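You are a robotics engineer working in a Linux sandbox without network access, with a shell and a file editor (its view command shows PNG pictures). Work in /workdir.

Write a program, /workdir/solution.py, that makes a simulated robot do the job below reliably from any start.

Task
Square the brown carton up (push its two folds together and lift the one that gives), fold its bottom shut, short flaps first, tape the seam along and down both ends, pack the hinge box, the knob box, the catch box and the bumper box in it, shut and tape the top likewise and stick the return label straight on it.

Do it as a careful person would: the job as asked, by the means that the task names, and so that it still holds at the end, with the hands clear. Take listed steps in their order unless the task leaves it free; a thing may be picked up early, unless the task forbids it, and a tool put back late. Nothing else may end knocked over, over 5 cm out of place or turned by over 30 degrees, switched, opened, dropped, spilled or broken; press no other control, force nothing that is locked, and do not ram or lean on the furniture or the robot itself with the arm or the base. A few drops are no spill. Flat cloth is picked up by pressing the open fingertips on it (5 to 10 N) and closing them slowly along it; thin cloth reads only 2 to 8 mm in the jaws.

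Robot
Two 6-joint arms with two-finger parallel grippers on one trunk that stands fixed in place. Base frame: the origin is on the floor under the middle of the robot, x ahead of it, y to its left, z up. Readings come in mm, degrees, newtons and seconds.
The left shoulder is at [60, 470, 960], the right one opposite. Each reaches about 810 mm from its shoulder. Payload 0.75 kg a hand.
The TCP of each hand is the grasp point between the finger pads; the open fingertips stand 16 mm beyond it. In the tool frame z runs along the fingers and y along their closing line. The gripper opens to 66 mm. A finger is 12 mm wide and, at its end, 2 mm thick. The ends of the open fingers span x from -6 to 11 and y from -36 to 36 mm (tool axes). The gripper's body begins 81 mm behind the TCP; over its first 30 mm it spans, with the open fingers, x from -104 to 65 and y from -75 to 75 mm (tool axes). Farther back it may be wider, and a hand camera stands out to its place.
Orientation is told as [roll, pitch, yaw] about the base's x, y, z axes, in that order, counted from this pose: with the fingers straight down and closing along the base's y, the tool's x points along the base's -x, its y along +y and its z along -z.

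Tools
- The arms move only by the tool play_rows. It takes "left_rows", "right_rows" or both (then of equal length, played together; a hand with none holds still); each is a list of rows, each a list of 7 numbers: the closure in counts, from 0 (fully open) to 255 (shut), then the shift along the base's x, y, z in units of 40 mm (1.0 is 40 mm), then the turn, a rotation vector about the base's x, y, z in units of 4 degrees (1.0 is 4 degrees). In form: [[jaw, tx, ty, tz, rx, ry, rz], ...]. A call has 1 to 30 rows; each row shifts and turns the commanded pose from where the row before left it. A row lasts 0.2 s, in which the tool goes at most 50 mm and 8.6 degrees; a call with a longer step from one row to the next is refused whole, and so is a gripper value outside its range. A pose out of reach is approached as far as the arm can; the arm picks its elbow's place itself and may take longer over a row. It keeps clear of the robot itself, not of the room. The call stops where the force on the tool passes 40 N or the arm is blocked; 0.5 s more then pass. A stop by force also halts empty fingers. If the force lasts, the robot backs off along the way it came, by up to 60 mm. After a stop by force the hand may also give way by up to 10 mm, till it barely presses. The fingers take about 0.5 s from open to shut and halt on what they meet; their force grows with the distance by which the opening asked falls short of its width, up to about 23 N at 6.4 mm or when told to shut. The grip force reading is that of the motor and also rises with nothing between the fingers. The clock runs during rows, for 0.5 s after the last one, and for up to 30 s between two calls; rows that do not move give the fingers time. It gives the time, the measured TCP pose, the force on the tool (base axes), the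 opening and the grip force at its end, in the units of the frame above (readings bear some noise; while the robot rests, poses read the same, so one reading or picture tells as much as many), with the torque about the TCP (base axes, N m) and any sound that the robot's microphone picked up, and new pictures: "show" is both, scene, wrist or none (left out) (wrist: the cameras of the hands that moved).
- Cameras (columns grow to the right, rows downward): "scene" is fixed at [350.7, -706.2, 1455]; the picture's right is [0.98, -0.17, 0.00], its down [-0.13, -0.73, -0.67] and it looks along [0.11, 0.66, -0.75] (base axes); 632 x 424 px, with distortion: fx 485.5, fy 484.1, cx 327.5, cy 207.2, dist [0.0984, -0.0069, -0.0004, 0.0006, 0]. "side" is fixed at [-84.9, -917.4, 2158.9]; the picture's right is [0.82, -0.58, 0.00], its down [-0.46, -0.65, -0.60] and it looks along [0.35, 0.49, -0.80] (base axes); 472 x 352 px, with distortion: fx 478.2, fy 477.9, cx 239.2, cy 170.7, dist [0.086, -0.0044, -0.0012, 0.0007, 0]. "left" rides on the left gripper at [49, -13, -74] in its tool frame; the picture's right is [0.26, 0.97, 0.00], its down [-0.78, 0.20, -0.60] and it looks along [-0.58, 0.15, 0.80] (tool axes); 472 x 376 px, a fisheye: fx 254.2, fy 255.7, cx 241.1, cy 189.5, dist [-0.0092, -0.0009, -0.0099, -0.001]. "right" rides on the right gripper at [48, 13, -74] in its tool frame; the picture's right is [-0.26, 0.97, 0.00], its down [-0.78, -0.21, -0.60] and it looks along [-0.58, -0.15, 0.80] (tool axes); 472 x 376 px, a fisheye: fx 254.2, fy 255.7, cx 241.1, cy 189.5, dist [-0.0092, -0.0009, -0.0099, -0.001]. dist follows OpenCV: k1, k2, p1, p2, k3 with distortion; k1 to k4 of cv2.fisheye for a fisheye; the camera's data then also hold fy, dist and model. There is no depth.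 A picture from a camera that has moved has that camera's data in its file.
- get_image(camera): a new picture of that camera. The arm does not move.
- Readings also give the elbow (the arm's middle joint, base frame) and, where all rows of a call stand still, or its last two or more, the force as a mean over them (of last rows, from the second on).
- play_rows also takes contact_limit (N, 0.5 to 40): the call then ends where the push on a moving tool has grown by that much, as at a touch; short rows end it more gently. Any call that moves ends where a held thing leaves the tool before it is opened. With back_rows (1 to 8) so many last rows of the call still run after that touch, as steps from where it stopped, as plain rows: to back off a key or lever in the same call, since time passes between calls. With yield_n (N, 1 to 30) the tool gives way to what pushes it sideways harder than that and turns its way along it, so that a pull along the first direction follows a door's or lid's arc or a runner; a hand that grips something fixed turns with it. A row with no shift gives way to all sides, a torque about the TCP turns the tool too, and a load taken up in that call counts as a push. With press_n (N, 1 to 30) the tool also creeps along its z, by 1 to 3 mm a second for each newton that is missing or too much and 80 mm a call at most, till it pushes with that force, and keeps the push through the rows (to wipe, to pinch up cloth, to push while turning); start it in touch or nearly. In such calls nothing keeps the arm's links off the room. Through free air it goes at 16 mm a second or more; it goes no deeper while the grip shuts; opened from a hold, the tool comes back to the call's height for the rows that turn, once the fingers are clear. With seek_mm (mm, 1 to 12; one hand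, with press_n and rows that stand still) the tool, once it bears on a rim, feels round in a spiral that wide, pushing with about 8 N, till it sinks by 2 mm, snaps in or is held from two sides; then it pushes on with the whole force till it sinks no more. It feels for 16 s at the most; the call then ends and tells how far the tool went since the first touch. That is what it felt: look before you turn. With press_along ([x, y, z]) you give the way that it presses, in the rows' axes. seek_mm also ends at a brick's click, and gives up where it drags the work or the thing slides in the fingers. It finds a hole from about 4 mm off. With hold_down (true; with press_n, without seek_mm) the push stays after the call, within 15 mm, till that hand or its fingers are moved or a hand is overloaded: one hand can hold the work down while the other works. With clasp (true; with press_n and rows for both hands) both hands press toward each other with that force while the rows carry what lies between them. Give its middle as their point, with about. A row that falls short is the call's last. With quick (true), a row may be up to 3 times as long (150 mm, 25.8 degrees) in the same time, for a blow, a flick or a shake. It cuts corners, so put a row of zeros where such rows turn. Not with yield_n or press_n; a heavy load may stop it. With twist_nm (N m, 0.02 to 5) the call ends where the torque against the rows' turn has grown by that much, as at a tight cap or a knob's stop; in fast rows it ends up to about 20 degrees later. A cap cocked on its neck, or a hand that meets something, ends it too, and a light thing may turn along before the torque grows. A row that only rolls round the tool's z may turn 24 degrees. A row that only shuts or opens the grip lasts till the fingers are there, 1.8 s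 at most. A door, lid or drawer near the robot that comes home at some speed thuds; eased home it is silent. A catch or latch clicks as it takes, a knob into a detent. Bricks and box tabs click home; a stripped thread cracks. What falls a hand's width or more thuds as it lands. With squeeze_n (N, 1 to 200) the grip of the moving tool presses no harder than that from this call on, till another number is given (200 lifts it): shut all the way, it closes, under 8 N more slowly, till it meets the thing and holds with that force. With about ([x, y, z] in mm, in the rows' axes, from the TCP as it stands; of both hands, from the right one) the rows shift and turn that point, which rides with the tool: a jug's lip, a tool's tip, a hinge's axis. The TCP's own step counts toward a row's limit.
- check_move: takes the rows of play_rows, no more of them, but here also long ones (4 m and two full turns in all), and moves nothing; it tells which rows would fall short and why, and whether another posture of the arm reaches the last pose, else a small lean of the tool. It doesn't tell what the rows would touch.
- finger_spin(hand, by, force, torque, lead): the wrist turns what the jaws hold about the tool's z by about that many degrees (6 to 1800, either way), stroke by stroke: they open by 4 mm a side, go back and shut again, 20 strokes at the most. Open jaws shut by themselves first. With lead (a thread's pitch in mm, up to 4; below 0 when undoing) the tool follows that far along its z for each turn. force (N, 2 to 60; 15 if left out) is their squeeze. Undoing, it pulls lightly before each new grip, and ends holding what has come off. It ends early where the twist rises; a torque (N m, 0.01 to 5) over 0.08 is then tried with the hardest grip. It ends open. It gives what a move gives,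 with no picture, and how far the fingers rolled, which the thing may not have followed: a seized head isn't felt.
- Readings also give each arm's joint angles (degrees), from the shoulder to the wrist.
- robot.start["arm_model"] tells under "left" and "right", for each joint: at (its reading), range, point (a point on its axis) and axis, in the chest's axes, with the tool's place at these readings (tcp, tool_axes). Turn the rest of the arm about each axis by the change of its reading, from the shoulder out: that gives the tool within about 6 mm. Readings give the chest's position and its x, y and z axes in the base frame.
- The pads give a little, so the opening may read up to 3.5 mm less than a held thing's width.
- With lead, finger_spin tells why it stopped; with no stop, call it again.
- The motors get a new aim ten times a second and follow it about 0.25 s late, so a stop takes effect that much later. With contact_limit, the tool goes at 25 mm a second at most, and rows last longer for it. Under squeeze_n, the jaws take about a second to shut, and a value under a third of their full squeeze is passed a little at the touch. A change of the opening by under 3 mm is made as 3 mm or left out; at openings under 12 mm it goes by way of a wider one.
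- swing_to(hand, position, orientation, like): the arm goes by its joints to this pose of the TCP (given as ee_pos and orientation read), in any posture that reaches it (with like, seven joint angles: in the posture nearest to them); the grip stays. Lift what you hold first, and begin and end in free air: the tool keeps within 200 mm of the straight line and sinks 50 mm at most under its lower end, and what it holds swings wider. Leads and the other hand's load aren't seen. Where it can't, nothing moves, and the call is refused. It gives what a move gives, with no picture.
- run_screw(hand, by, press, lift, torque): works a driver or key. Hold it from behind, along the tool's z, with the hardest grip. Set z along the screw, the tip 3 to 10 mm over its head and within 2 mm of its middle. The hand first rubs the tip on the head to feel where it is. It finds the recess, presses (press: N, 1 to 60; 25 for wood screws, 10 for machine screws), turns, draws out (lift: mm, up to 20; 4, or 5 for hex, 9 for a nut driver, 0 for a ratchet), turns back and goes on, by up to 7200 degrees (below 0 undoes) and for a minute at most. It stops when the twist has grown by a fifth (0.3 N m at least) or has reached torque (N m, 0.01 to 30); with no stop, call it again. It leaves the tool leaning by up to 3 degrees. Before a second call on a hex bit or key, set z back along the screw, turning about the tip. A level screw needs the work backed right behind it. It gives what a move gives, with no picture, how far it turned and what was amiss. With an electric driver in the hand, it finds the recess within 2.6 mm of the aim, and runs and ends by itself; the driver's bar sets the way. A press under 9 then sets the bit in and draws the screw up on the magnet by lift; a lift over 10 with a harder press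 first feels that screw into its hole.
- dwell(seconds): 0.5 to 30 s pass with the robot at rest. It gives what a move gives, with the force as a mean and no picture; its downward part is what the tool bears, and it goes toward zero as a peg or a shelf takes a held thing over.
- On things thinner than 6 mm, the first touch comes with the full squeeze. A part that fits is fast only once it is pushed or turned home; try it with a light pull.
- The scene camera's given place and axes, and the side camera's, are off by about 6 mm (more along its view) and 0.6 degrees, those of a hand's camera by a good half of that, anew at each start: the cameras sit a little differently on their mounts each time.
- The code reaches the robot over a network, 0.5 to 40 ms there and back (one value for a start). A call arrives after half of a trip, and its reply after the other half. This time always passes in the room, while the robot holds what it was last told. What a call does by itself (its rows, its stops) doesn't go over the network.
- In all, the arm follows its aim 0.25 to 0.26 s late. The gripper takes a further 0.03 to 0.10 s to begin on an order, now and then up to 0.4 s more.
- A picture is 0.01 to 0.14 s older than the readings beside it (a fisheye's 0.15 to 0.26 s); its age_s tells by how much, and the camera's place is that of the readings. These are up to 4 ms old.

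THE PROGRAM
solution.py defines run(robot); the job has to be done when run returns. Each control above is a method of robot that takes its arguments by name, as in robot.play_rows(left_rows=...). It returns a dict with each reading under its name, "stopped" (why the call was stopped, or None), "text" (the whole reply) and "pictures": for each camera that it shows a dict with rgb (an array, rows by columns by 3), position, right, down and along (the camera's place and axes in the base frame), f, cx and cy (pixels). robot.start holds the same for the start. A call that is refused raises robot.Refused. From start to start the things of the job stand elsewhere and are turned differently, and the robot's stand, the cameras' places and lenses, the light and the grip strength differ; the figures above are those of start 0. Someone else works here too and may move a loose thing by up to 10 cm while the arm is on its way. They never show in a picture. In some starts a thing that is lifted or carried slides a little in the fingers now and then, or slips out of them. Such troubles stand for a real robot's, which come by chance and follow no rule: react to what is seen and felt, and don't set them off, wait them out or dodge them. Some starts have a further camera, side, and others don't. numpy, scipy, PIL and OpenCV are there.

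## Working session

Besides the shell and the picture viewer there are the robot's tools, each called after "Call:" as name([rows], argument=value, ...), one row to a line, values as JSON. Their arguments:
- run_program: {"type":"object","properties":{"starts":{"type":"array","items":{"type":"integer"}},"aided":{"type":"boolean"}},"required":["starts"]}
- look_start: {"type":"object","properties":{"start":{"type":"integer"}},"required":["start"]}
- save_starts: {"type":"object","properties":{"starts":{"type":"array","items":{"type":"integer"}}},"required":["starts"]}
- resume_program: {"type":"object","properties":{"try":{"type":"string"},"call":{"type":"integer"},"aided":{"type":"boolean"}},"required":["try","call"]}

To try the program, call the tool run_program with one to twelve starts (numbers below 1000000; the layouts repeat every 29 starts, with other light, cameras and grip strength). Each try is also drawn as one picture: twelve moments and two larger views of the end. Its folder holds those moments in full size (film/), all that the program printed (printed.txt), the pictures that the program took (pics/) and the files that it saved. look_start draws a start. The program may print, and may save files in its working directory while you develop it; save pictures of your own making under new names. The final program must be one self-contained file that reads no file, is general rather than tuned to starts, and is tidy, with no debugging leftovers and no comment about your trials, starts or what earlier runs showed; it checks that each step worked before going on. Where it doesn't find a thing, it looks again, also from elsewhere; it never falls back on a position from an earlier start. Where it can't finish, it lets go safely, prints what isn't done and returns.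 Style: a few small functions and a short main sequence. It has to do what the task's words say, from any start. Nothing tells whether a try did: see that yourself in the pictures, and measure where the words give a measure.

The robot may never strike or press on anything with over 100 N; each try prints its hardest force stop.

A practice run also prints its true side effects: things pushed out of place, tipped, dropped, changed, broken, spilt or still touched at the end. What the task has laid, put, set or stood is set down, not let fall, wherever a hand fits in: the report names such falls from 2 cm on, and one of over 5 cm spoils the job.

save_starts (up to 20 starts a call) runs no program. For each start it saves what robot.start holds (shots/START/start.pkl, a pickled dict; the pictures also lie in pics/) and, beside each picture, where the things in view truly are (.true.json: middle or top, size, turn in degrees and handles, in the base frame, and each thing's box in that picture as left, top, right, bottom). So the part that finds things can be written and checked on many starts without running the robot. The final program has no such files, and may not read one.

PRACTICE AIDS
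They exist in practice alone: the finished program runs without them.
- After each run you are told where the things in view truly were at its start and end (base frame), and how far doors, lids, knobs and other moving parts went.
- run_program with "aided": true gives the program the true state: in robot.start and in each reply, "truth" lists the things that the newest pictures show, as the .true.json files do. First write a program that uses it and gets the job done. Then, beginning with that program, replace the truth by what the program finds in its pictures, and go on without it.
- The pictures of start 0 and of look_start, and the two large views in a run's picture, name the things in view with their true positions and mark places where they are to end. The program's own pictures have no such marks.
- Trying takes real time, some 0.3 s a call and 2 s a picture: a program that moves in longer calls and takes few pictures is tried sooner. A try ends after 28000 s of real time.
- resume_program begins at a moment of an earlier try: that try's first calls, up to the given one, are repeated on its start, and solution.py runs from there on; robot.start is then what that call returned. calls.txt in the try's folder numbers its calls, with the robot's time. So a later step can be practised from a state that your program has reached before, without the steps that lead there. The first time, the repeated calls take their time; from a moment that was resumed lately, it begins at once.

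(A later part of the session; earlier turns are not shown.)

```bash
cd /workdir; cat s/7flaps.py s/9run.py
```

```text
# ---------------------------------------------------------------- standing the carton up

# How far the upper flaps (near, far, left, right) are folded in.
UNFOLDED, WIDE_OPEN, AJAR, SHUT_TOP = (0, 0, 0, 0), (0, -46, 0, 0), (53, 53, 90, 90), (90, 90, 90, 90)


def find_lying(views, near, end):
    """The squared carton on its front wall, with its far end this far from the middle of its walls."""
    fit = find(lambda x, y, yaw, angle: lying_carton(x, y, yaw, angle, end), CARD, (*near.pose, 90), views, 130, range(-40, 41, 10), (8,))
    if sure(fit, 0.75, 40) and abs(fit.values[3] - 90) < 15:
        return Frame(*fit.values[:3], (227, 254, 157))


def find_upright(views, near, top, *states):
    """The standing carton, whose upper flaps are about as in one of the states."""
    fit = max((find(upright_carton, CARD, (*near.pose, 0, top, *state), views, 130, range(-40, 41, 10), (1.5, 1, 10, 10, 10, 10), tries=1)
               for state in states), key=lambda fit: fit.score)
    if sure(fit, 0.7, 40):
        F = Frame(*fit.values[:2], fit.values[2] + fit.values[3] / 2, (227, 157, top))
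        F.flaps = fit.values[5:]
        return F


def watching(job, hand, height):
    """From where the left hand sees the carton's left end, and the right hand its near side."""
    return (*gaze(job.carton.at(0, 0, height - 60), 370, *((-50, 35) if hand is job.left else (45, 28))), OPEN)


def view_carton(job, height):
    job.fly({h: watching(job, h, height) for h in job.hands}, height + 40)
    return job.look("left", "right", *job.fixed)


def see_lying(job, end):
    found = find_lying(view_carton(job, 157), job.carton, end)
    job.carton = found or job.carton
    return found


def see_upright(job, top, *states):
    for _ in range(2):
        found = find_upright(view_carton(job, top + 76), job.carton, top, *states)
        if found:
            job.carton = found
            return found
        job.carton = job.carton.towards(job.spot, 1)
    raise Failed("the carton is not seen standing")


def work_spot(job):
    """Where both hands reach all of the standing carton."""
    def worth(F):
        room, firm = gap(F, job.things(job.carton)), job.inside([F.at(-113, -78, 0)])
        return min(room, 20) + min(firm + 45, 0) - 0.2 * np.linalg.norm(F.pose - (380, -75, -50))
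    return max((Frame(x, y, -50, (227, 157, 0)) for x in range(380, 411, 5) for y in range(-110, -60, 5)), key=worth)


def swinging(A, B, twist, dip, length):
    """The right hand takes the lying carton by its upper near flap, lets it hang, and stands it at B; it then is that long under the fingers."""
    def at(share, w, z, down, jaw=SHUT):
        F = A.towards(B, share)
        return F.at(5, w, z), turn(F.u, -down) @ tool(F.yaw + 90 + twist, 90, -90), jaw
    hang, before = np.hypot(length, 150), at(0, -112, 160, dip, OPEN)
    return [drawn_back(before, 55), before, at(0, -110, 180, dip), at(0, -98, 210, dip + 5), at(0, -75, min(250, hang + 10), dip + 18),
            at(0.15, -45, hang + 14, 60), at(0.55, -20, hang + 24, 68), at(1, -8, hang + 24, 76), at(1, -8, hang - 2, 76),
            at(1, 28, (hang + length) / 2 + 2, 76), at(1, 66, length - 2, 76)]


def plan_stand(A, B, length):
    ways = [(swinging(A, B, twist, dip, length), 0.2 * abs(dip - 25) + 0.1 * abs(twist - 10)) for twist in range(-20, 31, 10) for dip in (20, 30, 40)]
    return max(ways, key=lambda way: min(ease("right", way[0]), 15) - way[1])[0]


def stand_up(job, end):
    """Stands the lying carton on its far end, which is this far from the middle of its walls."""
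    hand, length = job.right, 111 + end
    way = plan_stand(job.carton, job.spot, length)
    job.park(job.left)
    job.fly({hand: way[0]}, 175)
    job.move({hand: way[1]}, speed=80)
    job.move({hand: way[2]}, speed=40, rest=2)
    tell(job, 'pinched', job.carton, 'r')
    if hand.width < 1:
        raise Failed("the fingers missed the carton's flap")
    job.move({hand: way[3:8]}, speed=110)
    job.move({hand: way[8:]}, speed=70)
    job.grip(hand, jaw_for(33))
    job.settle({hand: drawn_back(hand.aim, 55)})
    job.carton = job.spot


def clasping(job, w, *points):
    """Both hands' way points on the end walls: each is the carton's place, a height, the hands' swing about the line between them,
    a gap to the walls and a force."""
    return {h: [pushing(h.name, at_tip(F.at(end * (113 + out), w, z), turn(F.u, swing) @ tool(F.yaw + 90 + 90 * end, 39), SHUT), -end * force * F.u)
                for F, z, swing, out, force in points] for h, end in zip(job.hands, (-1, 1))}


def carry_carton(job, w, *points):
    """Clasps the carton between the shut fingertips, takes it through some places, heights and swings, and lets it go."""
    (F, z, swing), (G, z1, swing1) = points[0], points[-1]
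    job.fly({h: way[0] for h, way in clasping(job, w, (F, z + 70, swing, 45, 0)).items()}, z + 70)
    job.settle(clasping(job, w, (F, z, swing, 20, 0)), 100)
    job.move(clasping(job, w, (F, z, swing, 0, 0), (F, z, swing, 0, 9)), speed=50, rest=1)
    tell(job, 'clasped', F)
    job.move(clasping(job, w, *[(*point, 0, 9) for point in points[1:]]), speed=55, spin=20, rest=2)
    tell(job, 'carried', F)
    job.settle(clasping(job, w, (G, z1, swing1, 5, 0), (G, z1 + 6, swing1, 25, 0), (G, z1 + 85, 10, 45, 0)), 80)


def lay_down(job):
    """Lifted and turned by the near upper corners of its end walls, the carton swings over, and comes down on its far wall."""
    F = job.carton
    carry_carton(job, -45, (F, 130, 28), (F, 170, 15), (F, 192, -20), (F, 190, -20), (F, 125, -20))
    job.carton = F.moved(0, -50, (227, 254, 157))
    if not see_lying(job, 54):
        raise Failed("the carton is not seen lying")


def line_up(job, top, *states):
    """Looks at the standing carton, and brings it to the work spot if it is not there. It is lifted if it stands on its flaps."""
    for _ in range(4):
        F, z = see_upright(job, top, *states), top - 15
        if np.linalg.norm(F.c - job.spot.c) < 16 and abs(F.yaw - job.spot.yaw) < 6:
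            return F
        lift = 12 * (top > RIM)
        carry_carton(job, 0, (F, z, 18), *[(F.towards(job.spot, k), z + lift, 18) for k in (0, 0.5, 1)], (job.spot, z, 18))
        job.carton = job.spot
    raise Failed("the carton could not be brought to its place")


# ---------------------------------------------------------------- folding the flaps

def fold_short_flaps(job, top):
    """Each hand pushes a short flap over, and then squeezes it against its wall between the fingers till the crease has set."""
    F, ends = job.carton, dict(zip(job.hands, (-1, 1)))
    axes = {h: max((tool(F.yaw + 90 + 90 * end, 20, roll) for roll in (90, -90)), key=lambda R: -abs(joints(h.name, F.at(110 * end, 0, top), R)[5]))
            for h, end in ends.items()}

    def at(h, inwards, up, width=66):
        return at_tip(F.at(ends[h] * (109 - inwards), 0, top - 4 + up), axes[h], jaw_for(width), aside=width / 2)
    both = lambda *points: {h: [at(h, *p) for p in points] for h in ends}
    job.fly({h: at(h, -35, 55) for h in ends}, top + 95)
    job.move(both((-3, 55), (16, 52), (37, 41), (48, 20), (49, 3), (45, -15), (40, -35, 62)), speed=70)
    tell(job, 'over', F)
    for point in ((35, -45, 50), (28, -48, 37), (21, -48, 24))[:2 if top == RIM else 3]:
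        with suppress(Failed):  # the robot may take the yielding flap for a thing that has left its fingers
            job.move(both(point), speed=40, rest=2, squeeze_n=6)
    job.wait(15 if top == RIM else 10)
    tell(job, 'held', F)
    job.settle(both((38, -35), (42, -15), (42, 5), (22, 38), (-35, 60)), 100)
    job.move({h: h.aim for h in ends}, rest=1, squeeze_n=200)


def on_flap(F, hand, angle, radius, force=0.0):
    """The shut fingertips on the outside of the far (left hand) or near (right hand) long flap, bent in by an angle."""
    side, R = (1, tool(F.yaw - 45, 45)) if hand.name == "left" else (-1, tool(F.yaw + 90, 38))
    along, into = cos(angle) * UP - side * sin(angle) * F.v, -sin(angle) * UP - side * cos(angle) * F.v
    return pushing(hand.name, at_tip(F.at(0, side * 76.5, F.size[2]) + radius * along - 4 * into, R, SHUT), force * into)


def fold_long_flaps(job, top):
    """Both hands push the long flaps over together, and hold them down till the creases have set."""
    F, (left, right) = job.carton, job.hands
    both = lambda *points: {h: [on_flap(F, h, *p) for p in points] for h in job.hands}
    behind = min(F.flaps[1], 0) - 22
    job.fly({left: on_flap(F, left, behind, 66), right: on_flap(F, right, -20, 66)}, top + 95)
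    if behind < -30:
        job.move({left: [on_flap(F, left, angle, 62) for angle in np.linspace(behind, -10, 4)]}, speed=70)
    job.move(both((0, 60, 0), (10, 60, 4), (25, 60, 6), (45, 58, 6.5), (65, 54, 7), (80, 48, 8), (91, 48, 8)), speed=60)
    job.wait(7 if behind > -30 else 25)
    tell(job, 'held', F)
    job.settle(both((80, 50, 5), (60, 56), (40, 66), (25, 95)), 100)


def shut(job, top):
    """Folds the flaps that are seen to stand, short ones first."""
    fars = (0, WIDE_OPEN[1]) if top == RIM else (0,)
    states = [(0, far, left, right) for far in fars for left in (0, 90) for right in (0, 90)] + [AJAR, (0, 53, 90, 90), (53, 0, 90, 90)]
    for _ in range(6):
        flaps = line_up(job, top, *states).flaps
        if min(flaps[2:]) < 55:
            fold_short_flaps(job, top)
        elif min(flaps[:2]) < 35:
            fold_long_flaps(job, top)
        else:
            return
    raise Failed("the flaps do not stay folded")


# ---------------------------------------------------------------- the job

def withdraw(job):
    """Sets down what a hand still holds, and takes both hands away."""
    for hand in job.hands:
        with suppress(Failed):
            if hand.width > 8 and hand.jaw == SHUT:
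                for _ in range(4):
                    job.move({hand: hand.pose}, rest=28, press_n=3, press_along=[0, 0, -1])
                    job.note(job.reply, True)
                job.grip(hand, OPEN)
            elif hand.width > 0.8:
                job.grip(hand, min(hand.jaw, jaw_for(25)))
            job.settle({hand: [drawn_back(hand.aim, 25), within_reach(hand.name, *above(*drawn_back(hand.aim, 25), 190))]}, 100)
    with suppress(Failed):
        job.park(*job.hands)


def persist(job, step, *args):
    """Does a step; where it goes wrong, the hands draw back and it is begun anew."""
    for _ in range(2):
        try:
            return step(job, *args)
        except Failed as trouble:
            print(f"Trying again: {trouble}.")
            withdraw(job)
    return step(job, *args)


def square_up(job):
    see_flat(job, job.carton)
    bring_round(job)
    flat = job.carton
    square(job)
    if not see_lying(job, 127):
        job.carton = flat
        raise Failed("the carton is not square")


def set_upright(job, end, top):
    job.spot = work_spot(job)
    if see_lying(job, end):
        stand_up(job, end)
    line_up(job, top, UNFOLDED)


def turn_over(job):
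    persist(job, lay_down)
    persist(job, set_upright, 54, RIM)


def pack(job):
    persist(job, open_wide)
    for name in BOXES:
        persist(job, pack_box, name)


STEPS = {"find the things": survey,
         "clear the work place": lambda job: persist(job, make_room),
         "square the carton": lambda job: persist(job, square_up),
         "stand it bottom up": lambda job: persist(job, set_upright, 127, RIM + FLAP),
         "shut and tape the bottom": lambda job: persist(job, tape, RIM + FLAP),
         "turn it over": turn_over,
         "pack the boxes": pack,
         "shut and tape the top": lambda job: persist(job, tape, RIM),
         "stick the label on": label_top}


def run(robot):
    job, steps = Job(robot), list(STEPS)
    try:
        while steps:
            STEPS[steps[0]](job)
            del steps[0]
        job.park(*job.hands)
        print("The carton is packed, taped and labelled.")
    except Failed as trouble:
        withdraw(job)
        print(f"Gave up because {trouble}. Not done: {', '.join(steps)}.")
```

```bash
cd /workdir; cat s/8tape.py s/8pack.py
```

```text
# ---------------------------------------------------------------- taping

def gun_grasp(gun, raised_by=0.0, tilt=8.0, clear=0.0):
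    """The right hand on the tape gun's handle, which is raised by an angle while the gun's nose stays in its place on the table."""
    return gun.at(150 - 243 * cos(raised_by), -17, 33 + 243 * sin(raised_by) - 29 * sin(raised_by) ** 2 + clear), tool(gun.yaw, tilt)


def gun_axes(F, pitch):
    """The gun's axes when it hangs along the seam, with its handle leaning ahead by pitch."""
    return turn(F.v, pitch) @ np.column_stack([-UP, -F.u, F.v])


def see_held_gun(job, held):
    """How the gun sits in the fingers now."""
    (view,), (p, R) = job.look("right"), job.right.pose

    def shifted(slide, across, swing, pitch):
        G = held[1] @ spun(vec(0, swing, pitch))
        return G @ (held[0] @ held[1] + (slide, 0, across)), G
    fit = Fit(lambda *by: p + (shifted(*by)[0] + HANDLE @ shifted(*by)[1].T) @ R.T, np.zeros(4), (15, 15, 8, 6),
              [view], [view.shows(["blue"])], (50, 40, 30, 20, 14, 8, 8, 5, 5))
    say('   held', fm(fit.values, 1), '%.2f/%d' % (fit.share, fit.agreed), fm(shifted(*fit.values)[0]))
    return shifted(*fit.values)


def hang_gun(job):
    """Eases the grip for a moment, so that the gun hangs straight down. Gives how it is held."""
    hand, R = job.right, tool(job.carton.yaw + 90, 48)
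    job.move({hand: (vec(380, -420, 1140), R)}, speed=120, spin=30)
    job.grip(hand, SHUT, rest=12, squeeze_n=6)
    job.grip(hand, SHUT, rest=5, squeeze_n=200)
    G = R.T @ gun_axes(job.carton, 0)
    return see_held_gun(job, (G @ (247, -33.3, 10), G))


def take_gun(job):
    hand = job.right
    job.gun = find_gun(hover(job, hand, gun_grasp(job.gun), job.carton.size[2] + 70), job.gun) or search(job, find_gun)
    job.gun_rest, pose = job.gun_rest or job.gun, gun_grasp(job.gun)
    job.fly({hand: raised(pose, 50)}, 60)
    job.move({hand: pose}, speed=80)
    job.grip(hand, SHUT)
    if not holding(hand, 22):
        job.grip(hand, OPEN)
        job.gun_rest = None
        raise Failed("the fingers missed the tape gun")
    job.move({hand: [(pose[0] + 120 * UP + 30 * job.gun.u, pose[1]), raised(pose, 300)]}, speed=120)
    return hang_gun(job)


def rolling(F, held, s, z, pitch, ahead=0.0, down=0.0, w=0.0):
    """The right hand's way point that has the roller at s and z from the middle of the carton's top, and presses it ahead and down."""
    G, roller, force = gun_axes(F, pitch), F.at(s, w, F.size[2] + z), ahead * F.u - down * UP
    R = G @ held[1].T
    p = roller - R @ held[0]
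    torque = np.cross(roller - p, force) + np.cross(G @ (125, 22, 0), 3.5 * UP)
    return pushing("right", (p, turn(F.v, 0.004 * torque @ F.v) @ R), force + 3.5 * UP, torque)


def bracing(F, s, w, z, jaw, force=0.0, twist=45):
    return pushing("left", at_tip(F.at(s, w, F.size[2] + z), tool(F.yaw - twist, 50), jaw), -force * UP)


def roll(job, held, *points, speed=45):
    """Moves the roller through the points, and tells whether tape was heard to unroll. Halfway down a wall it may part."""
    heard = job.move({job.right: [rolling(job.carton, held, *point) for point in points]}, speed, 25, rest=1)
    gun_look(job, fm(points[-1]) + " " + heard.replace(", ", "") + " rd " + fm(roller(job, held)))
    if "snap" in heard and all(point[1] >= -30 for point in points):
        raise Failed("the tape broke")
    return "rip" in heard


def tack(job, held, s, z, to, pitch, forces):
    """Rolls a short way on an end wall, harder each time, till the tape takes. Gives that force."""
    for force in forces:
        if roll(job, held, (s, z, pitch, np.sign(force)), (s, z, pitch, force), (s, to, pitch, force)):
            return force
    raise Failed("the tape does not stick")


def roller(job, held):
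    """Where the roller is, from the middle of the carton's top."""
    p, R = job.right.pose
    return job.carton.of(p + R @ held[0]) - job.carton.size[2] * UP


def steer(job, held, s, z, pitch):
    """Brings the roller to a place in free air against the tape's pull."""
    aim = vec(s, z)
    for _ in range(4):
        roll(job, held, (*aim, pitch))
        miss = (s, z) - roller(job, held)[::2]
        if abs(miss).max() < 4:
            return
        aim += np.clip(miss, -12, 12)


def mount_top(job, held):
    """Lifts the roller from the left wall over the edge, and sets it down on the seam."""
    for extra in (0, 10):
        roll(job, held, (-126, -6, -10, 0.5), (-124, 14 + extra, -5, 0.5))
        steer(job, held, -100 + extra, 23 + extra, 2)
        roll(job, held, (-100 + extra, 15, 5, 0.7, 9))
        if roller(job, held)[2] > 4:
            return
    raise Failed("the roller does not get over the carton's edge")


def lay_tape(job, held):
    """While the left hand holds the flaps down, the gun rolls up the left wall, along the seam and down the right wall, and cuts."""
    F, (left, right) = job.carton, job.hands
    job.fly({left: bracing(F, 60, 0, 70, OPEN, 0, 30)}, F.size[2] + 60)
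    job.move({left: [bracing(F, 60, 0, 30, OPEN, 3, 35), bracing(F, 60, 0, 5, OPEN, 12)]}, speed=60)
    high = RIM + FLAP - F.size[2]
    round_the_end = [(-60, high + 10, 0, 0, 0, -190), (-165, high, -5, 0, 0, -130), (-160, high - 20, -10), (-145, -20, -12), (-145, -58, -12)]
    job.settle({right: [rolling(F, held, *point) for point in round_the_end]}, 130, 25)
    held = see_held_gun(job, held)
    force = tack(job, held, -126, -60, -48, -12, (6, 8, 10)) + 1.5
    roll(job, held, (-126, -34, -12, force))
    lifted = F.of(right.pose[0] + gun_axes(F, -12) @ held[1].T @ held[0])[2] - F.size[2] + 34
    roll(job, held, (-126, -8 - lifted, -12, force))
    mount_top(job, held)
    roll(job, held, (-74, 15, 6, 1.2, 10))
    job.move({left: [bracing(F, 60, 0, 22, OPEN), bracing(F, 40, 70, 25, SHUT, 0, 55), bracing(F, 0, 58, 20, SHUT, 0, 55)]}, speed=80)
    job.move({left: bracing(F, 0, 58, 5, SHUT, 15, 55)}, speed=50)
    if not roll(job, held, (90, 15, 10, 1.2, 10), speed=60):
        raise Failed("the tape does not follow the seam")
    roll(job, held, (110, 15, 12, 1.2, 9), (124, 12, 15, 0.7, 3), (140, 5, 20), (144, -8, 50))
    steer(job, held, 138, -17, 83)
    force = tack(job, held, 126, -22, -34, 83, (-7, -10, -13))
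    roll(job, held, (126, -60, 83, force, 0.7))
    roll(job, held, (142, -54, 82))


def leave_carton(job, held):
    """Takes the gun away, which parts the tape, and then the hand that holds the carton."""
    F, s = job.carton, roller(job, held)[0]
    way = [(160, -35, 60), (190, 30, 20), (190, 40, 0, 0, 0, -100)] if s > 118 else [(s - 10, 45, 0), (s - 10, 45, 0, 0, 0, -150)]
    job.move({job.right: [rolling(F, held, *point) for point in way]}, 70, 25)
    job.settle({job.left: raised(job.left.pose, 50)})


def put_gun(job):
    """Sets the gun's nose on the table where it was, and lays the handle down."""
    hand, place = job.right, job.gun_rest.moved(-15, 0)
    job.settle({hand: [gun_grasp(place, 75, 48, 70), gun_grasp(place, 68, 70, 40)]}, 120, 25)
    job.move({hand: [gun_grasp(place, *step) for step in ((62, 68), (50, 56), (35, 42), (20, 28), (8, 16), (0, 10))]}, 90, 25)
    job.grip(hand, OPEN)
    job.shift(hand, 90 * UP)
    job.gun, job.gun_rest = job.gun_rest, None


def tape_marks(view, F, places):
    """How much more orange than the card beside it the picture is at each place (s, z), on both sides of the carton's middle line."""
    level = np.log(cv2.GaussianBlur(view.rgb, (0, 0), 1) + 4)
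    pixels = view.pixels(np.array([[F.at(s, w, F.size[2] + z) for w in (-58, -46, -5, 5, 46, 58)] for s, z in places]))
    tone = sample(level[..., 0] - level[..., 2], pixels)
    return tone[:, 2:4].min(1) - np.median(tone[:, [0, 1, 4, 5]])


def taped(job):
    """Whether tape is seen along the seam and down both ends."""
    F, ends = job.carton, dict(zip(job.hands, (-1, 1)))
    job.fly({h: (*gaze(F.at(100 * end, 0, F.size[2]), 270, -50 if end < 0 else 90, 48), OPEN) for h, end in ends.items()}, F.size[2] + 50)
    views = job.look("left", "right", *job.fixed)
    job.carton = F = find_upright(views, F, F.size[2], SHUT_TOP) or F
    seam = np.max([tape_marks(view, F, [(s, 0) for s in range(-100, 101, 20)]) for view in views], axis=0)
    legs = [tape_marks(view, F, [(end * 113.5, -z) for z in (12, 20, 28, 36)]) for view, end in zip(views, (-1, 1))]
    say('   tape', ' | '.join(fm(100 * m) for m in (seam, *legs)))
    return min(*seam, *np.ravel(legs)) > 0.12


def tape(job, top):
    shut(job, top)
    F = job.carton
    job.park(job.left)
    held = take_gun(job)
    job.fly({job.left: watching(job, job.left, top + 76)}, top + 116)
    job.carton = find_upright(job.look("left", *job.fixed), F, top, F.flaps) or F
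    if np.linalg.norm(job.carton.pose - F.pose) > 15:
        put_gun(job)
        raise Failed("the carton has moved")
    job.carton = F
    try:
        lay_tape(job, held)
    except Failed:
        leave_carton(job, held)
        if holding(job.right, 24):
            hang_gun(job)
            put_gun(job)
        raise
    leave_carton(job, held)
    put_gun(job)
    if not taped(job):
        raise Failed("the tape is not seen all along the seam and down both ends")


# ---------------------------------------------------------------- packing

FLOOR, TILT = 7.5, 20
# For each box: how far ahead of its middle it is taken, where along the carton it is set down, and where to its near side is pushed.
STOWING = {"catch": (9, 26, 67), "bumper": (6, -26, -71), "hinge": (18, -28, -24), "knob": (16, 24, None)}


def open_wide(job):
    """The right hand holds the near wall while the left bends the far flap outwards, so that a hand fits in, and then draws the carton aside."""
    F, (left, right), aside = job.carton, job.hands, Frame(395, -145, -50, job.carton.size)
    bending = lambda *points: [at_tip(F.at(0, w, RIM + up), turn(F.u, -lean) @ tool(F.yaw, 38), SHUT) for w, up, lean in points]
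    R = max((tool(F.yaw + 90, 4, roll) for roll in (90, -90)), key=lambda R: slack("right", F.at(0, -74, RIM), R))
    job.park(left)
    job.fly({right: (F.at(0, -79, RIM + 110), R, OPEN)}, RIM + 100)
    job.move({right: (F.at(0, -74, RIM + 9), R)}, speed=100)
    job.grip(right, SHUT)
    job.fly({left: bending((55, 100, 10))[0]}, RIM + 100)
    tell(job, 'pinched', F)
    job.move({left: bending((55, 62, 10), (80, 58, 10), (112, 44, 18), (132, 18, 25), (135, 0, 25))}, speed=55)
    job.wait(6)
    tell(job, 'out', F)
    job.settle({left: bending((120, 40, 25), (95, 110, 20))}, 100)
    job.move({right: (aside.at(0, -74, RIM + 9), turn(UP, aside.yaw - F.yaw) @ R)}, speed=70)
    job.grip(right, jaw_for(33))
    job.settle({right: drawn_back(right.aim, 105)})
    job.carton = aside
    if see_upright(job, RIM, UNFOLDED, WIDE_OPEN).flaps[1] > -30:
        raise Failed("the far flap is not bent outwards")


def taking(name, box, floor=0.0):
    """The right hand's grasp of a box for packing."""
    return grasp(box, 180 * (abs(wrap(box.yaw - 55)) > 90), TILT, 0, STOWING[name][0], floor)


def handy(job, name, F):
    """How well the right hand can take a box from this place."""
    carton = job.carton.moved(0, 25, (227, 207, RIM + 76))
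    things = [carton, *job.things(job.boxes[name], job.carton)]
    return merit(job.right, taking(name, F), things) + 2 * min(gap(F, things) - 10, 0) + 2 * min(job.inside(F.footprint()[[0, 4, -5, -1]]) - 8, 0)


def handing_places(job, name):
    places = [Frame(x, y, yaw, job.boxes[name].size) for x in range(290, 480, 15) for y in range(40, 150, 10) for yaw in (40, 55, 70)]
    return sorted(((handy(job, name, F) - 0.01 * np.linalg.norm(F.pose - (350, 90, 60)), F) for F in places), key=lambda place: -place[0])[:20]


def stow(job, name):
    """Lowers the held box into the carton, lets it go on the floor and pushes it aside. False if it has left the fingers."""
    hand, size, (ahead, s, push) = job.right, job.boxes[name].size, STOWING[name]

    def at(s, up):
        F = job.carton
        return taking(name, Frame(*F.at(s, 31 - ahead, 0)[:2], F.yaw + 90, size), FLOOR + up)
    job.fly({hand: at(0, 205)}, 215)
    job.carton = F = find_upright(job.look("right", *job.fixed), job.carton, RIM, WIDE_OPEN)
    if not F:
        raise Failed("the carton is not seen below the box")
    job.settle({hand: at(0, 190)})
    inbox(job, name, 'over')
    if not holding(hand, size[1]):
        return False
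    job.settle({hand: [at(0, 110), at(0.3 * s, 62), at(s, 48)]}, 90)
    inbox(job, name, 'in')
    job.move({hand: at(s, -2)}, speed=50, rest=1)
    inbox(job, name, 'down')
    job.grip(hand, jaw_for(min(size[1] + 10, 66)))
    job.move({hand: at(s, 32)}, speed=80)
    inbox(job, name, 'free')
    if push:
        way = np.sign(s)
        track = [(-8 * way, 52, 0), (-8 * way, 17, 5), ((push - 8 * way) / 2, 17, 20), (push, 17, 25), (push - 12 * way, 25, 20), (0, 60, 0)]
        job.grip(hand, SHUT)
        job.move({hand: [at_tip(F.at(s, 27, z), turn(F.v, -way * lean) @ tool(F.yaw + 90, TILT)) for s, z, lean in track]}, speed=70)
        inbox(job, name, 'pushed')
    job.settle({hand: [at(0, 70), at(0, 190)]})
    inbox(job, name, 'out')
    return True


def pack_box(job, name):
    """The left hand brings a box to where the right hand takes it."""
    for _ in range(6):
        if handy(job, name, job.boxes[name]) < handing_places(job, name)[0][0] - 12:
            carry(job, name, lambda: handing_places(job, name))
        job.park(job.left)
        if pick_box(job, job.right, name, lambda box: taking(name, box), 195) and stow(job, name):
            del job.boxes[name]
            return
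    raise Failed(f"the {name} box could not be packed")
```

```bash
cd /workdir; cat d/dev.py d/hooks.py; cat s/8xlabel.py s/4job.py
```

```text
# ================================================================ dev only
import builtins, json, pickle, io, base64, zlib, time, sys
np.set_printoptions(precision=0, suppress=True, linewidth=200)
def say(*a):
    with open('log.txt', 'a') as f: builtins.print(*a, file=f)
print = lambda *a: (say(*a), builtins.print(*a))
def fm(v, d=0): return ','.join(f'{x:.{d}f}' for x in v)
CALLS, NOW, KNOWN, LAST, RESUME = [0], {}, {}, {}, None
def take_truth(r):
    if 'truth' in r:
        NOW.clear(); NOW.update({t['name'].replace('brown carton ', ''): t for t in r['truth']}); KNOWN.update(NOW)
class Spy:
    def __init__(s, robot): s._r = robot; s.start = robot.start; s.Refused = robot.Refused; take_truth(robot.start)
    def __getattr__(s, n):
        f = getattr(s._r, n)
        def g(**k):
            r = f(**k); CALLS[0] += 1; take_truth(r); LAST.update(r)
            fr = sys._getframe(1); where = []
            while fr and len(where) < 3:
                c = fr.f_code
                if c.co_filename == g.__code__.co_filename and c.co_name not in ('move', 'look', '<listcomp>', 'w', 'fly', 'shift', 'grip', 'wait', '<lambda>', '_checked', 'settle'): where.append(f'{c.co_name}:{fr.f_lineno - c.co_firstlineno}')
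                fr = fr.f_back
            if r.get('stopped'): say(f'  #{CALLS[0]} STOP', where[:2], str(r['stopped'])[:130])
            extra = {key: str(r[key])[:200] for key in r if not key.startswith(('left_', 'right_', 'chest', 'left joints', 'right joints', 'stop')) and key not in ('taken', 'text', 'time_s', 'truth', 'pictures')}
            if extra and set(extra) != {'heard'} or extra and extra['heard'].replace('rip', '').strip(', '): say(f'  #{CALLS[0]}', where[0], extra)
            if 'out of reach' in r.get('text', '') and n == 'play_rows': say('  REACH', where[:2], r['left_joint angles'], r['right_joint angles'])
            rig = LAST.get('rig')
            with open('truth.jsonl', 'a') as fh:
                fh.write(json.dumps({'call': CALLS[0], 'fn': n, 'where': where, 'cam': k.get('camera'), 'hands': [a[0] for a in k if a.endswith('_rows')], 'stopped': r.get('stopped'), 'heard': r.get('heard'), 'truth': r.get('truth'),
                    **({'cal': rig.calibration.errors[:2, 6:].tolist(), 'target': [h.target[0].tolist() for h in rig.hands]} if rig else {}),
                    **{a: r[a] for a in r if a.endswith(('ee_pos', 'orientation', 'angles', 'force', 'width', 'torque', 'time_s'))}}) + '\n')
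            return r
        return g
class Pk(pickle.Pickler):
    def persistent_id(s, o):
        if isinstance(o, Spy): return 'robot'
        if isinstance(o, type) and globals().get(o.__name__) is o and o.__module__ == Frame.__module__: return o.__name__
def dumps(o):
    b = io.BytesIO(); Pk(b, 4).dump(o); return zlib.compress(b.getvalue(), 1)
def loads(b, robot=None):
    u = type('U', (pickle.Unpickler,), {'persistent_load': lambda s, n: robot if n == 'robot' else globals()[n]})
    return u(io.BytesIO(zlib.decompress(b))).load()
View.__getstate__ = lambda s: {k: v for k, v in s.__dict__.items() if k != 'rgb'}
View.__setstate__ = lambda s, d: (s.__dict__.update(d), setattr(s, 'rgb', np.float32(d['data']['rgb'])))[0]
def mark(rig, tag):
    first, rig.first = rig.first, []
    open(f'ck_{CALLS[0]}.bin', 'wb').write(dumps((rig, CALLS[0], KNOWN))); rig.first = first
    say(f'[{tag}] #{CALLS[0]} t={LAST.get("time_s", 0):.0f}', state())
def state(T=None):
    T = NOW if T is None else T; s = ''
    for n in sorted(T):
        t = T[n]
        if 'now' in t and abs(t['now']) > 1.5 and n != 'back wall' and not (n == 'right wall' and 'left wall' in T): s += ' ' + ''.join(w[0] for w in n.replace('back', 'K').split()) + f"={t['now']:.0f}"
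    for n in ('brown carton', 'inside'):
        if n in T: t = T[n]; s += f" {n[-6:]}:{fm(t.get('centre', t.get('top')))} y{t['yaw']:.0f}" + (f" t{t['tilt']}" if t.get('tilt') else '')
    return s
def begin(robot):
    spy = Spy(robot)
    if RESUME:
        rig, CALLS[0], known = loads(base64.b64decode(RESUME), spy); KNOWN.update({**known, **NOW})
    else: rig = globals().get('Job', Rig)(spy)
    LAST['rig'] = rig
    return rig
def watch(*names):
    for name in names:
        def wrapper(f, name=name):
            def w(rig, *a, **k):
                try: return f(rig, *a, **k)
                except Failed as e: say('  FAILED', name, e); raise
                finally: mark(rig, name + ''.join(' ' + x for x in a if isinstance(x, str)))
            return w
        if name in globals(): globals()[name] = wrapper(globals()[name])
def _flat():
    t = KNOWN['back wall']; u = unit(np.cross(UP, t['axis'])); u *= -np.sign(u[1]); c = vec(*t['centre']) - 75 * u
    return vec(*c[:2], bearing(u))
def _obj(n):
    t = KNOWN.get(n); return t and vec(*t.get('centre', t.get('top'))[:2], t['yaw'])
FINDS, FITS = [0], []
_find = find
def find(*a, **k):
    f = _find(*a, **k); LAST['fit'] = f; FITS.append(f)
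    return f
def hook_find(name, truth):
    if name not in globals(): return
    f = globals()[name]
    def w(*a, **k):
        FITS.clear(); FINDS[0] += 1; blob = dumps((name, a, k, NOW)); r = f(*a, **k); fit = LAST['fit']
        open(f'find_{CALLS[0]}_{FINDS[0]}.bin', 'wb').write(blob)
        try: t = truth(*a)
        except Exception: t = None
        F = r[0] if isinstance(r, tuple) else r
        fit = max(FITS, key=lambda f: f.score)
        d = None if t is None or F is None else F.pose - t
        if d is not None: d[2] = wrap(d[2], 0, 180)
        if F is None or d is None or name not in QUIET or abs(d).max() > 15 or fit.share < (0.5 if name == 'find_feeder' else 0.8):
            say(f'  #{CALLS[0]}_{FINDS[0]}', name[5:], a[0] if isinstance(a[0], str) else '', F and fm(F.pose), 'err', d is not None and fm(d), '%.2f/%d' % (fit.share, fit.agreed), fm(fit.values[3:]))
        return r
    globals()[name] = w
QUIET = {'find_box', 'find_gun', 'find_flat', 'find_feeder', 'find_lying', 'find_upright'}
hook_find('find_flat', lambda *a: _flat())
hook_find('find_box', lambda n, *a: _obj(n + ' box'))
hook_find('find_gun', lambda *a: _obj('blue tape gun'))
hook_find('find_feeder', lambda *a: Frame(*_obj('return label')).moved(0, 26).pose)
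def tell(job, tag, F=None, hands='lr'):
    if not DETAIL[0]: return
    s = f'   {tag} #{CALLS[0]}'
    for h in job.hands:
        if h.name[0] in hands:
            o = (lambda p: F.of(p)) if F else (lambda p: p); z = o(np.zeros(3))
            s += f' {h.name[0]}: tip {fm(o(h.tip()))} e {fm(o(h.pose[0] - h.aim[0]) - z)} F {fm(o(h.force) - z)} w{h.width:.0f} |'
    say(s, state())
def boxes(tag=''):
    say('   ', tag, *[f"{n[0]}:{fm(t['centre'])} y{t['yaw']:.0f}" + (f" t{t['tilt']}" if t['tilt'] else '') for n in BOXES for t in [NOW.get(n + ' box')] if t])
_pick = pick_box
def pick_box(job, hand, name, *a):
    r = _pick(job, hand, name, *a); t = NOW.get(name + ' box')
    say(f'  #{CALLS[0]} pick', hand.name[0], name, r, 'w%.1f' % hand.width, t and ('in tool', fm((vec(*t['centre']) - hand.pose[0]) @ hand.pose[1]), 't', t['tilt'])); return r
watch('survey', 'carry', 'draw_nearer', 'make_room')
def _lying(*a):
    t = KNOWN['brown carton']; return vec(*t['centre'][:2], t['yaw'])
hook_find('find_lying', _lying)
watch('bring_round', 'square', 'stand_up')
def _upright(*a):
    T = NOW
    for p, q in (('left wall', 'right wall'),):
        if p in T and q in T:
            p, q = vec(*T[p]['centre']), vec(*T[q]['centre']); return vec(*((p + q) / 2)[:2], bearing(q - p))
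    t = KNOWN['inside']; return vec(*t['top'][:2], t['yaw'])
hook_find('find_upright', _upright)
watch('fold_short_flaps', 'fold_long_flaps')
from scipy.spatial import cKDTree
def _arm(name, p, R, jaw=0):
    q = joints(name, p, R); e = SHOULDER[name] + 305.9 * (sin(q[1] + 11.3) * heading(q[0]) + cos(q[1] + 11.3) * UP); w = p - 200 * R[:, 2]
    fore = np.array([w + k * (e - w) + 28 * d for k in np.linspace(0, 1, 10) for d in np.r_[np.eye(3), -np.eye(3)]])
    return np.vstack([p + np.vstack([BODY, FINGERS - np.sign(FINGERS[:, 1:2]) * vec(0, 33 * jaw / 255, 0)]) @ R.T, fore])
_move = Rig.move
def _checked(job, paths, *a, **k):
    P = {h: paths.get(h, (*h.aim, h.jaw)) for h in job.hands}; P = {h: [w] if isinstance(w, tuple) else w for h, w in P.items()}; least = (99, 0); sl = (99, 0, 0)
    for i in range(max(map(len, P.values()))):
        W = {h: (*w[min(i, len(w) - 1)], h.jaw)[:3] for h, w in P.items()}
        A, B = (_arm(h.name, *W[h]) for h in job.hands); least = min(least, (int(cKDTree(A).query(B)[0].min()), i))
        sl = min(sl, *((int(slack(h.name, *W[h])), h.name[0], i) for h in paths))
    if least[0] < 18 or sl[0] < 1: say(f'  #{CALLS[0] + 1} !! hands', least, 'slack', sl)
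    return _move(job, paths, *a, **k)
Rig.move = _checked
from scipy.optimize import least_squares
def gun_true(job):
    g = NOW.get('blue tape gun')
    if not g: return None
    c, h = vec(*g['centre']), vec(*g['handles'][0]); y = job.right.pose[1][:, 1] * LAST.get('gy', -1)
    def res(r):
        G = Rotation.from_rotvec(r).as_matrix(); ext = np.abs(G[2]) @ vec(307, 125, 58)
        return np.r_[G @ vec(-93.5, -17.5, 0) - (h - c), 10 * (G[:, 1] - y), np.degrees(np.arccos(G[2, 2])) - g['tilt'], 0.5 * (ext - (g['foot_top_z'][1] - g['foot_top_z'][0]))]
    x = unit(c - h); y0 = unit(y - (y @ x) * x)
    G = Rotation.from_rotvec(least_squares(res, Rotation.from_matrix(np.column_stack([x, y0, np.cross(x, y0)]) @ turn(UP, -10.6)).as_rotvec()).x).as_matrix()
    return c + G @ vec(141.5, -51, 0), G
def gun_tell(job, tag=''):
    LAST['gy'] = np.sign(tool(0, 0)[:, 1] @ vec(0, 1, 0)); g = gun_true(job); F = job.carton
    if not g: return say('   ', tag, 'no gun')
    try: T = _upright(); T = Frame(*T[:2], wrap(T[2], -45, 180))
    except Exception: T = F
    B = np.array([T.u, T.v, UP]); x, z = B @ g[1][:, 0], B @ g[1][:, 2]; p, R = job.right.pose
    say(f'   {tag} #{CALLS[0]} tr', fm(T.of(g[0]) - F.size[2] * UP), 'p%.0f s%.0f y%.0f' % (np.degrees(np.arctan2(-x[0], -x[2])), np.degrees(np.arcsin(z[2])), np.degrees(np.arctan2(-z[0], z[1]))),
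        'h', fm((g[0] - p) @ R), 'F', fm(B @ job.right.force), 'w%.0f' % job.right.width)
watch('take_gun', 'put_gun')
DETAIL, GUN = [0], [0]
def gun_look(job, tag):
    if DETAIL[0] or GUN[0]: job.look('right'); gun_tell(job, tag)
watch('lay_tape')
watch('lay_down')
watch('open_wide', 'pack_box')
def inbox(job, name, tag):
    if not DETAIL[0]: return
    job.look('right'); F = job.carton
    try: T = _upright(); T = Frame(*T[:2], wrap(T[2], -45, 180))
    except Exception: T = F
    h = job.right
    say(f'   {tag} #{CALLS[0]} tip', fm(F.of(h.tip())), 'e', fm(F.of(h.pose[0]) - F.of(h.aim[0])), 'w%.0f' % h.width, 'dF', fm(F.of(T.c)[:2]), '%.0f' % (T.yaw - F.yaw),
        *[f"{n[0]}:{fm(T.of(vec(*t['centre'])) - BOXES[n][2] / 2 * UP)} y{wrap(t['yaw'] - T.yaw - 90, 0, 180):.0f}" + (f" t{t['tilt']}" if t['tilt'] else '') for n in BOXES for t in [NOW.get(n + ' box')] if t and abs(T.of(vec(*t['centre']))[:2]).max() < 115],
        *[f"{n[0]}={t['now']:.0f}" for n, t in NOW.items() if 'top flap' in n and abs(t['now']) > 3])
watch('lay_label', 'take_label')
def label_tell(job, tag, F, cams=('left', 'right')):
    if not DETAIL[0]: return
    job.look(*cams[:1]); t = NOW.get('return label')
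    if cams[1:]: job.look(*cams[1:]); t = NOW.get('return label') or t
    h = job.left
    say(f'   {tag} #{CALLS[0]} tip', fm(F.of(h.tip())), 'e', fm(F.of(h.pose[0]) - F.of(h.aim[0])), 'w%.1f' % h.width, 'F', fm(F.of(h.force + F.c)),
        t and ('label', fm(F.of(vec(*t['centre']))), 'y%.0f t%s' % (t['yaw'] - F.yaw, t.get('tilt')), t.get('size'), t.get('foot_top_z')))


# ---------------------------------------------------------------- the label

LABEL_TILT, BITE, BESIDE = 60, 14, 30


def take_label(job):
    """The left hand pinches the end of the label that stands out from the feeder, and peels it off. Gives the roll of the fingers."""
    hand = job.left

    def at(roll, w, z, jaw):
        return at_tip(job.feeder.at(0, w - 83, 75 + z), tool(job.feeder.yaw + 90, LABEL_TILT, roll), jaw)
    roll, views = max((90, -90), key=lambda roll: merit(hand, at(roll, 0, 0, OPEN), [job.carton])), []
    job.park(job.right)
    for w, z, go in ((-70, 130, lambda path: job.fly(path, 130)), (-50, 60, job.settle)):
        go({hand: at(roll, w, z, OPEN)})
        views += job.look("left")
    job.feeder = find_feeder(views, job.feeder) or search(job, find_feeder)
    job.fly({hand: at(roll, -40, 50, jaw_for(28))}, 60)
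    job.settle({hand: at(roll, -22, 2, jaw_for(28))}, 90)
    job.move({hand: at(roll, BITE, -1, jaw_for(28))}, speed=40, rest=1)
    job.move({hand: at(roll, BITE, 5, SHUT)}, rest=3)
    label_tell(job, 'shut', job.feeder)
    job.move({hand: [at(roll, BITE - 5, 20, SHUT), at(roll, BITE - 20, 50, SHUT)]}, speed=40)
    job.settle({hand: at(roll, -50, 140, SHUT)}, 80)
    label_tell(job, 'off', job.feeder)
    if find_feeder(job.look("left", *job.fixed), job.feeder, 20):
        raise Failed("the label is still on its feeder")
    return roll


def lay_label(job, roll):
    """The left hand lays the label on the far flap, free end first, and lets go while the right holds it down. The right then rubs it on."""
    F, (left, right) = job.carton, job.hands
    held = lambda s, z, jaw=SHUT: at_tip(F.at(s, BESIDE, RIM + z), tool(F.yaw, LABEL_TILT, roll), jaw)
    on = lambda s, w, z, force=0: pushing("right", at_tip(F.at(s, BESIDE + w, RIM + z), tool(F.yaw + 130, 30), SHUT), -force * UP)
    job.fly({left: held(-15, 110)}, RIM + 60)
    job.move({left: [held(-15, 68), held(-24, 55), held(-35, 35), held(-40, 20), held(-42, 12)]}, speed=35, rest=1)
    label_tell(job, 'down', F)
    job.fly({right: on(30, 0, 40)}, RIM + 40)
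    job.move({right: [on(30, 0, 3), on(30, 0, 0, 7), on(5, 0, 0, 7)]}, speed=40, rest=1)
    job.move({left: held(-42, 11, jaw_for(14))}, speed=30, rest=2)
    job.move({left: [held(-80, 11, jaw_for(14)), held(-100, 20)]}, speed=35)
    job.move({left: pushing("left", held(-100, 2), -14 * UP)}, speed=40, rest=1)
    label_tell(job, 'back', F)
    strokes = [on(s, w, z, force) for w in (0, -25, 25) for end in (-62, 62) for s, z, force in ((0, 12, 0), (0, 0, 6), (end, 0, 6), (end, 12, 0))]
    job.move({right: [on(5, 0, 12), *strokes, on(62, 0, 60)]}, speed=60)
    job.move({left: held(-110, 60)})
    label_tell(job, 'wiped', F)


def label_top(job):
    """The carton is drawn aside, which leaves room before the feeder."""
    job.spot = Frame(400, -190, -50)
    line_up(job, RIM, SHUT_TOP)
    lay_label(job, persist(job, take_label))
    views = view_carton(job, RIM + 40)
    F = find_upright(views, job.carton, RIM, SHUT_TOP) or job.carton
    fit = find(label_shape(RIM + 2), ["white"], F.moved(0, BESIDE).pose + (0, 0, 90), views, 50, range(-20, 21, 10), hiding=())
    say('   label', fm(F.of(vec(*fit.values[:2], 0))[:2]), '%.1f %.2f/%d' % (fit.values[2] - F.yaw - 90, fit.share, fit.agreed))
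    if not sure(fit, 0.3, 20) or abs(wrap(fit.values[2] - F.yaw - 90, 0, 180)) > 8:
        raise Failed("the label is not seen straight on the carton")


# ---------------------------------------------------------------- finding the things

# Pairs of looks at the table, for the left and the right hand: target x and y, distance, azimuth, tilt and roll.
SURVEY = [((600, 170, 340, -25, 12, 0), (450, 0, 380, 65, 32, -20)), ((430, 200, 360, -5, 15, -30), (440, -170, 360, 40, 8, 35)),
          ((430, -20, 370, -85, 22, -35), (470, -330, 380, -20, 20, -35)), ((440, -160, 380, -45, 32, 20), (520, -520, 400, -5, 0, 0))]
HOME = {"left": (vec(340, 300, 1020), tool(-35, 15)), "right": (vec(340, -380, 1020), tool(35, 15))}


class Job(Rig):
    """The robot, and what is known of the things on the table."""

    def __init__(self, robot):
        super().__init__(robot)
        self.boxes = {}
        self.carton = self.gun = self.feeder = self.table = self.spot = self.gun_rest = None

    def things(self, *but):
        return [F for F in (*self.boxes.values(), self.carton, self.gun, self.feeder) if F not in but]

    def inside(self, points):
        """How far the points keep from the table's edge."""
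        return min(cv2.pointPolygonTest(self.table, tuple(p[:2]), True) for p in points)

    def park(self, *hands):
        away = {h: (*HOME[h.name], OPEN) for h in hands if np.linalg.norm(h.aim[0] - HOME[h.name][0]) > 5}
        if away:
            self.fly(away)

    def look_round(self, aside=0.0):
        views = []
        for pair in SURVEY:
            self.fly({h: (*above(*gaze(vec(x, y + aside, TABLE), *rest), 195), OPEN) for h, (x, y, *rest) in zip(self.hands, pair)})
            views += self.look("left", "right")
        return views + self.look(*self.fixed)


def sure(fit, share=0.7, least=15):
    return fit.share > share and fit.agreed > least


def find_flat(views, near=None):
    guess, span = ((450, -250, -85), 300) if near is None else (near.pose, 130)
    fit = find(flat_carton, ["card"], guess, views, span, range(-45, 46, 10), reaches=(40, 30, 22, 14, 8, 5, 5))
    if sure(fit, 0.75, 80):
        fit.learn()
        return Frame(*fit.values, (372, 254, 13))


def find_box(name, views, near=None):
    """A box as it lies: on its bottom or, after a fall, on a side or an end."""
    length, width, height = BOXES[name]
    guess, span = ((450, 60, 0), 340) if near is None else (near.pose, 130)
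    best = None
    for size in ((length, width, height), (length, height, width), (width, height, length)):
        fit = find(box_shape(*size), BOX_PAINTS[name], guess, views, span, range(0, 180, 20))
        if best is None or fit.score > best[0].score:
            best = fit, size
        if sure(fit, 0.85):
            break
    if sure(best[0]):
        if len(views) > 2:
            best[0].learn()
        return Frame(*best[0].values, best[1])


def find_gun(views, near=None):
    guess, span = ((500, -560, 15), 260) if near is None else (near.pose, 130)
    fit = find(lying_gun, ["blue"], guess, views, span, range(-72, 73, 12))
    if sure(fit):
        return Frame(*fit.values, (307, 125, 58))


def find_feeder(views, near=None, span=130):
    """The feeder, by the label on it."""
    guess, span = ((600, 170, -90), 260) if near is None else (near.moved(0, -26).pose, span)
    fit = find(label_shape(75), ["white"], guess, views, span, range(-45, 46, 15), hiding=())
    if sure(fit, 0.3, 20):
        return Frame(*fit.values).moved(0, 26, (120, 122, 75))


def find_table(views):
    """The outline of the table's top."""
    grid = np.dstack([*np.mgrid[150:800:5, -900:600:5], np.full((130, 300), TABLE)])
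    seen = sum(sample(view.shows(["table"]), view.pixels(grid)) > 0 for view in views)
    return cv2.convexHull(np.float32(grid[cv2.morphologyEx(np.uint8(seen > 1), cv2.MORPH_OPEN, np.ones((7, 7))) > 0][:, :2]))


def survey(job):
    """Looks the table over with both hands, which also calibrates them, till everything is found."""
    for aside in (0, 60, -60):
        views = job.look_round(aside) + [view for view in job.first if view.read and not aside]
        job.carton = find_flat(views)
        job.boxes = {name: find_box(name, views) for name in BOXES}
        job.carton, job.gun, job.feeder = find_flat(views, job.carton), find_gun(views), find_feeder(views)
        if None not in job.things():
            job.table = find_table(views)
            return
    raise Failed("not all things were found on the table")
```

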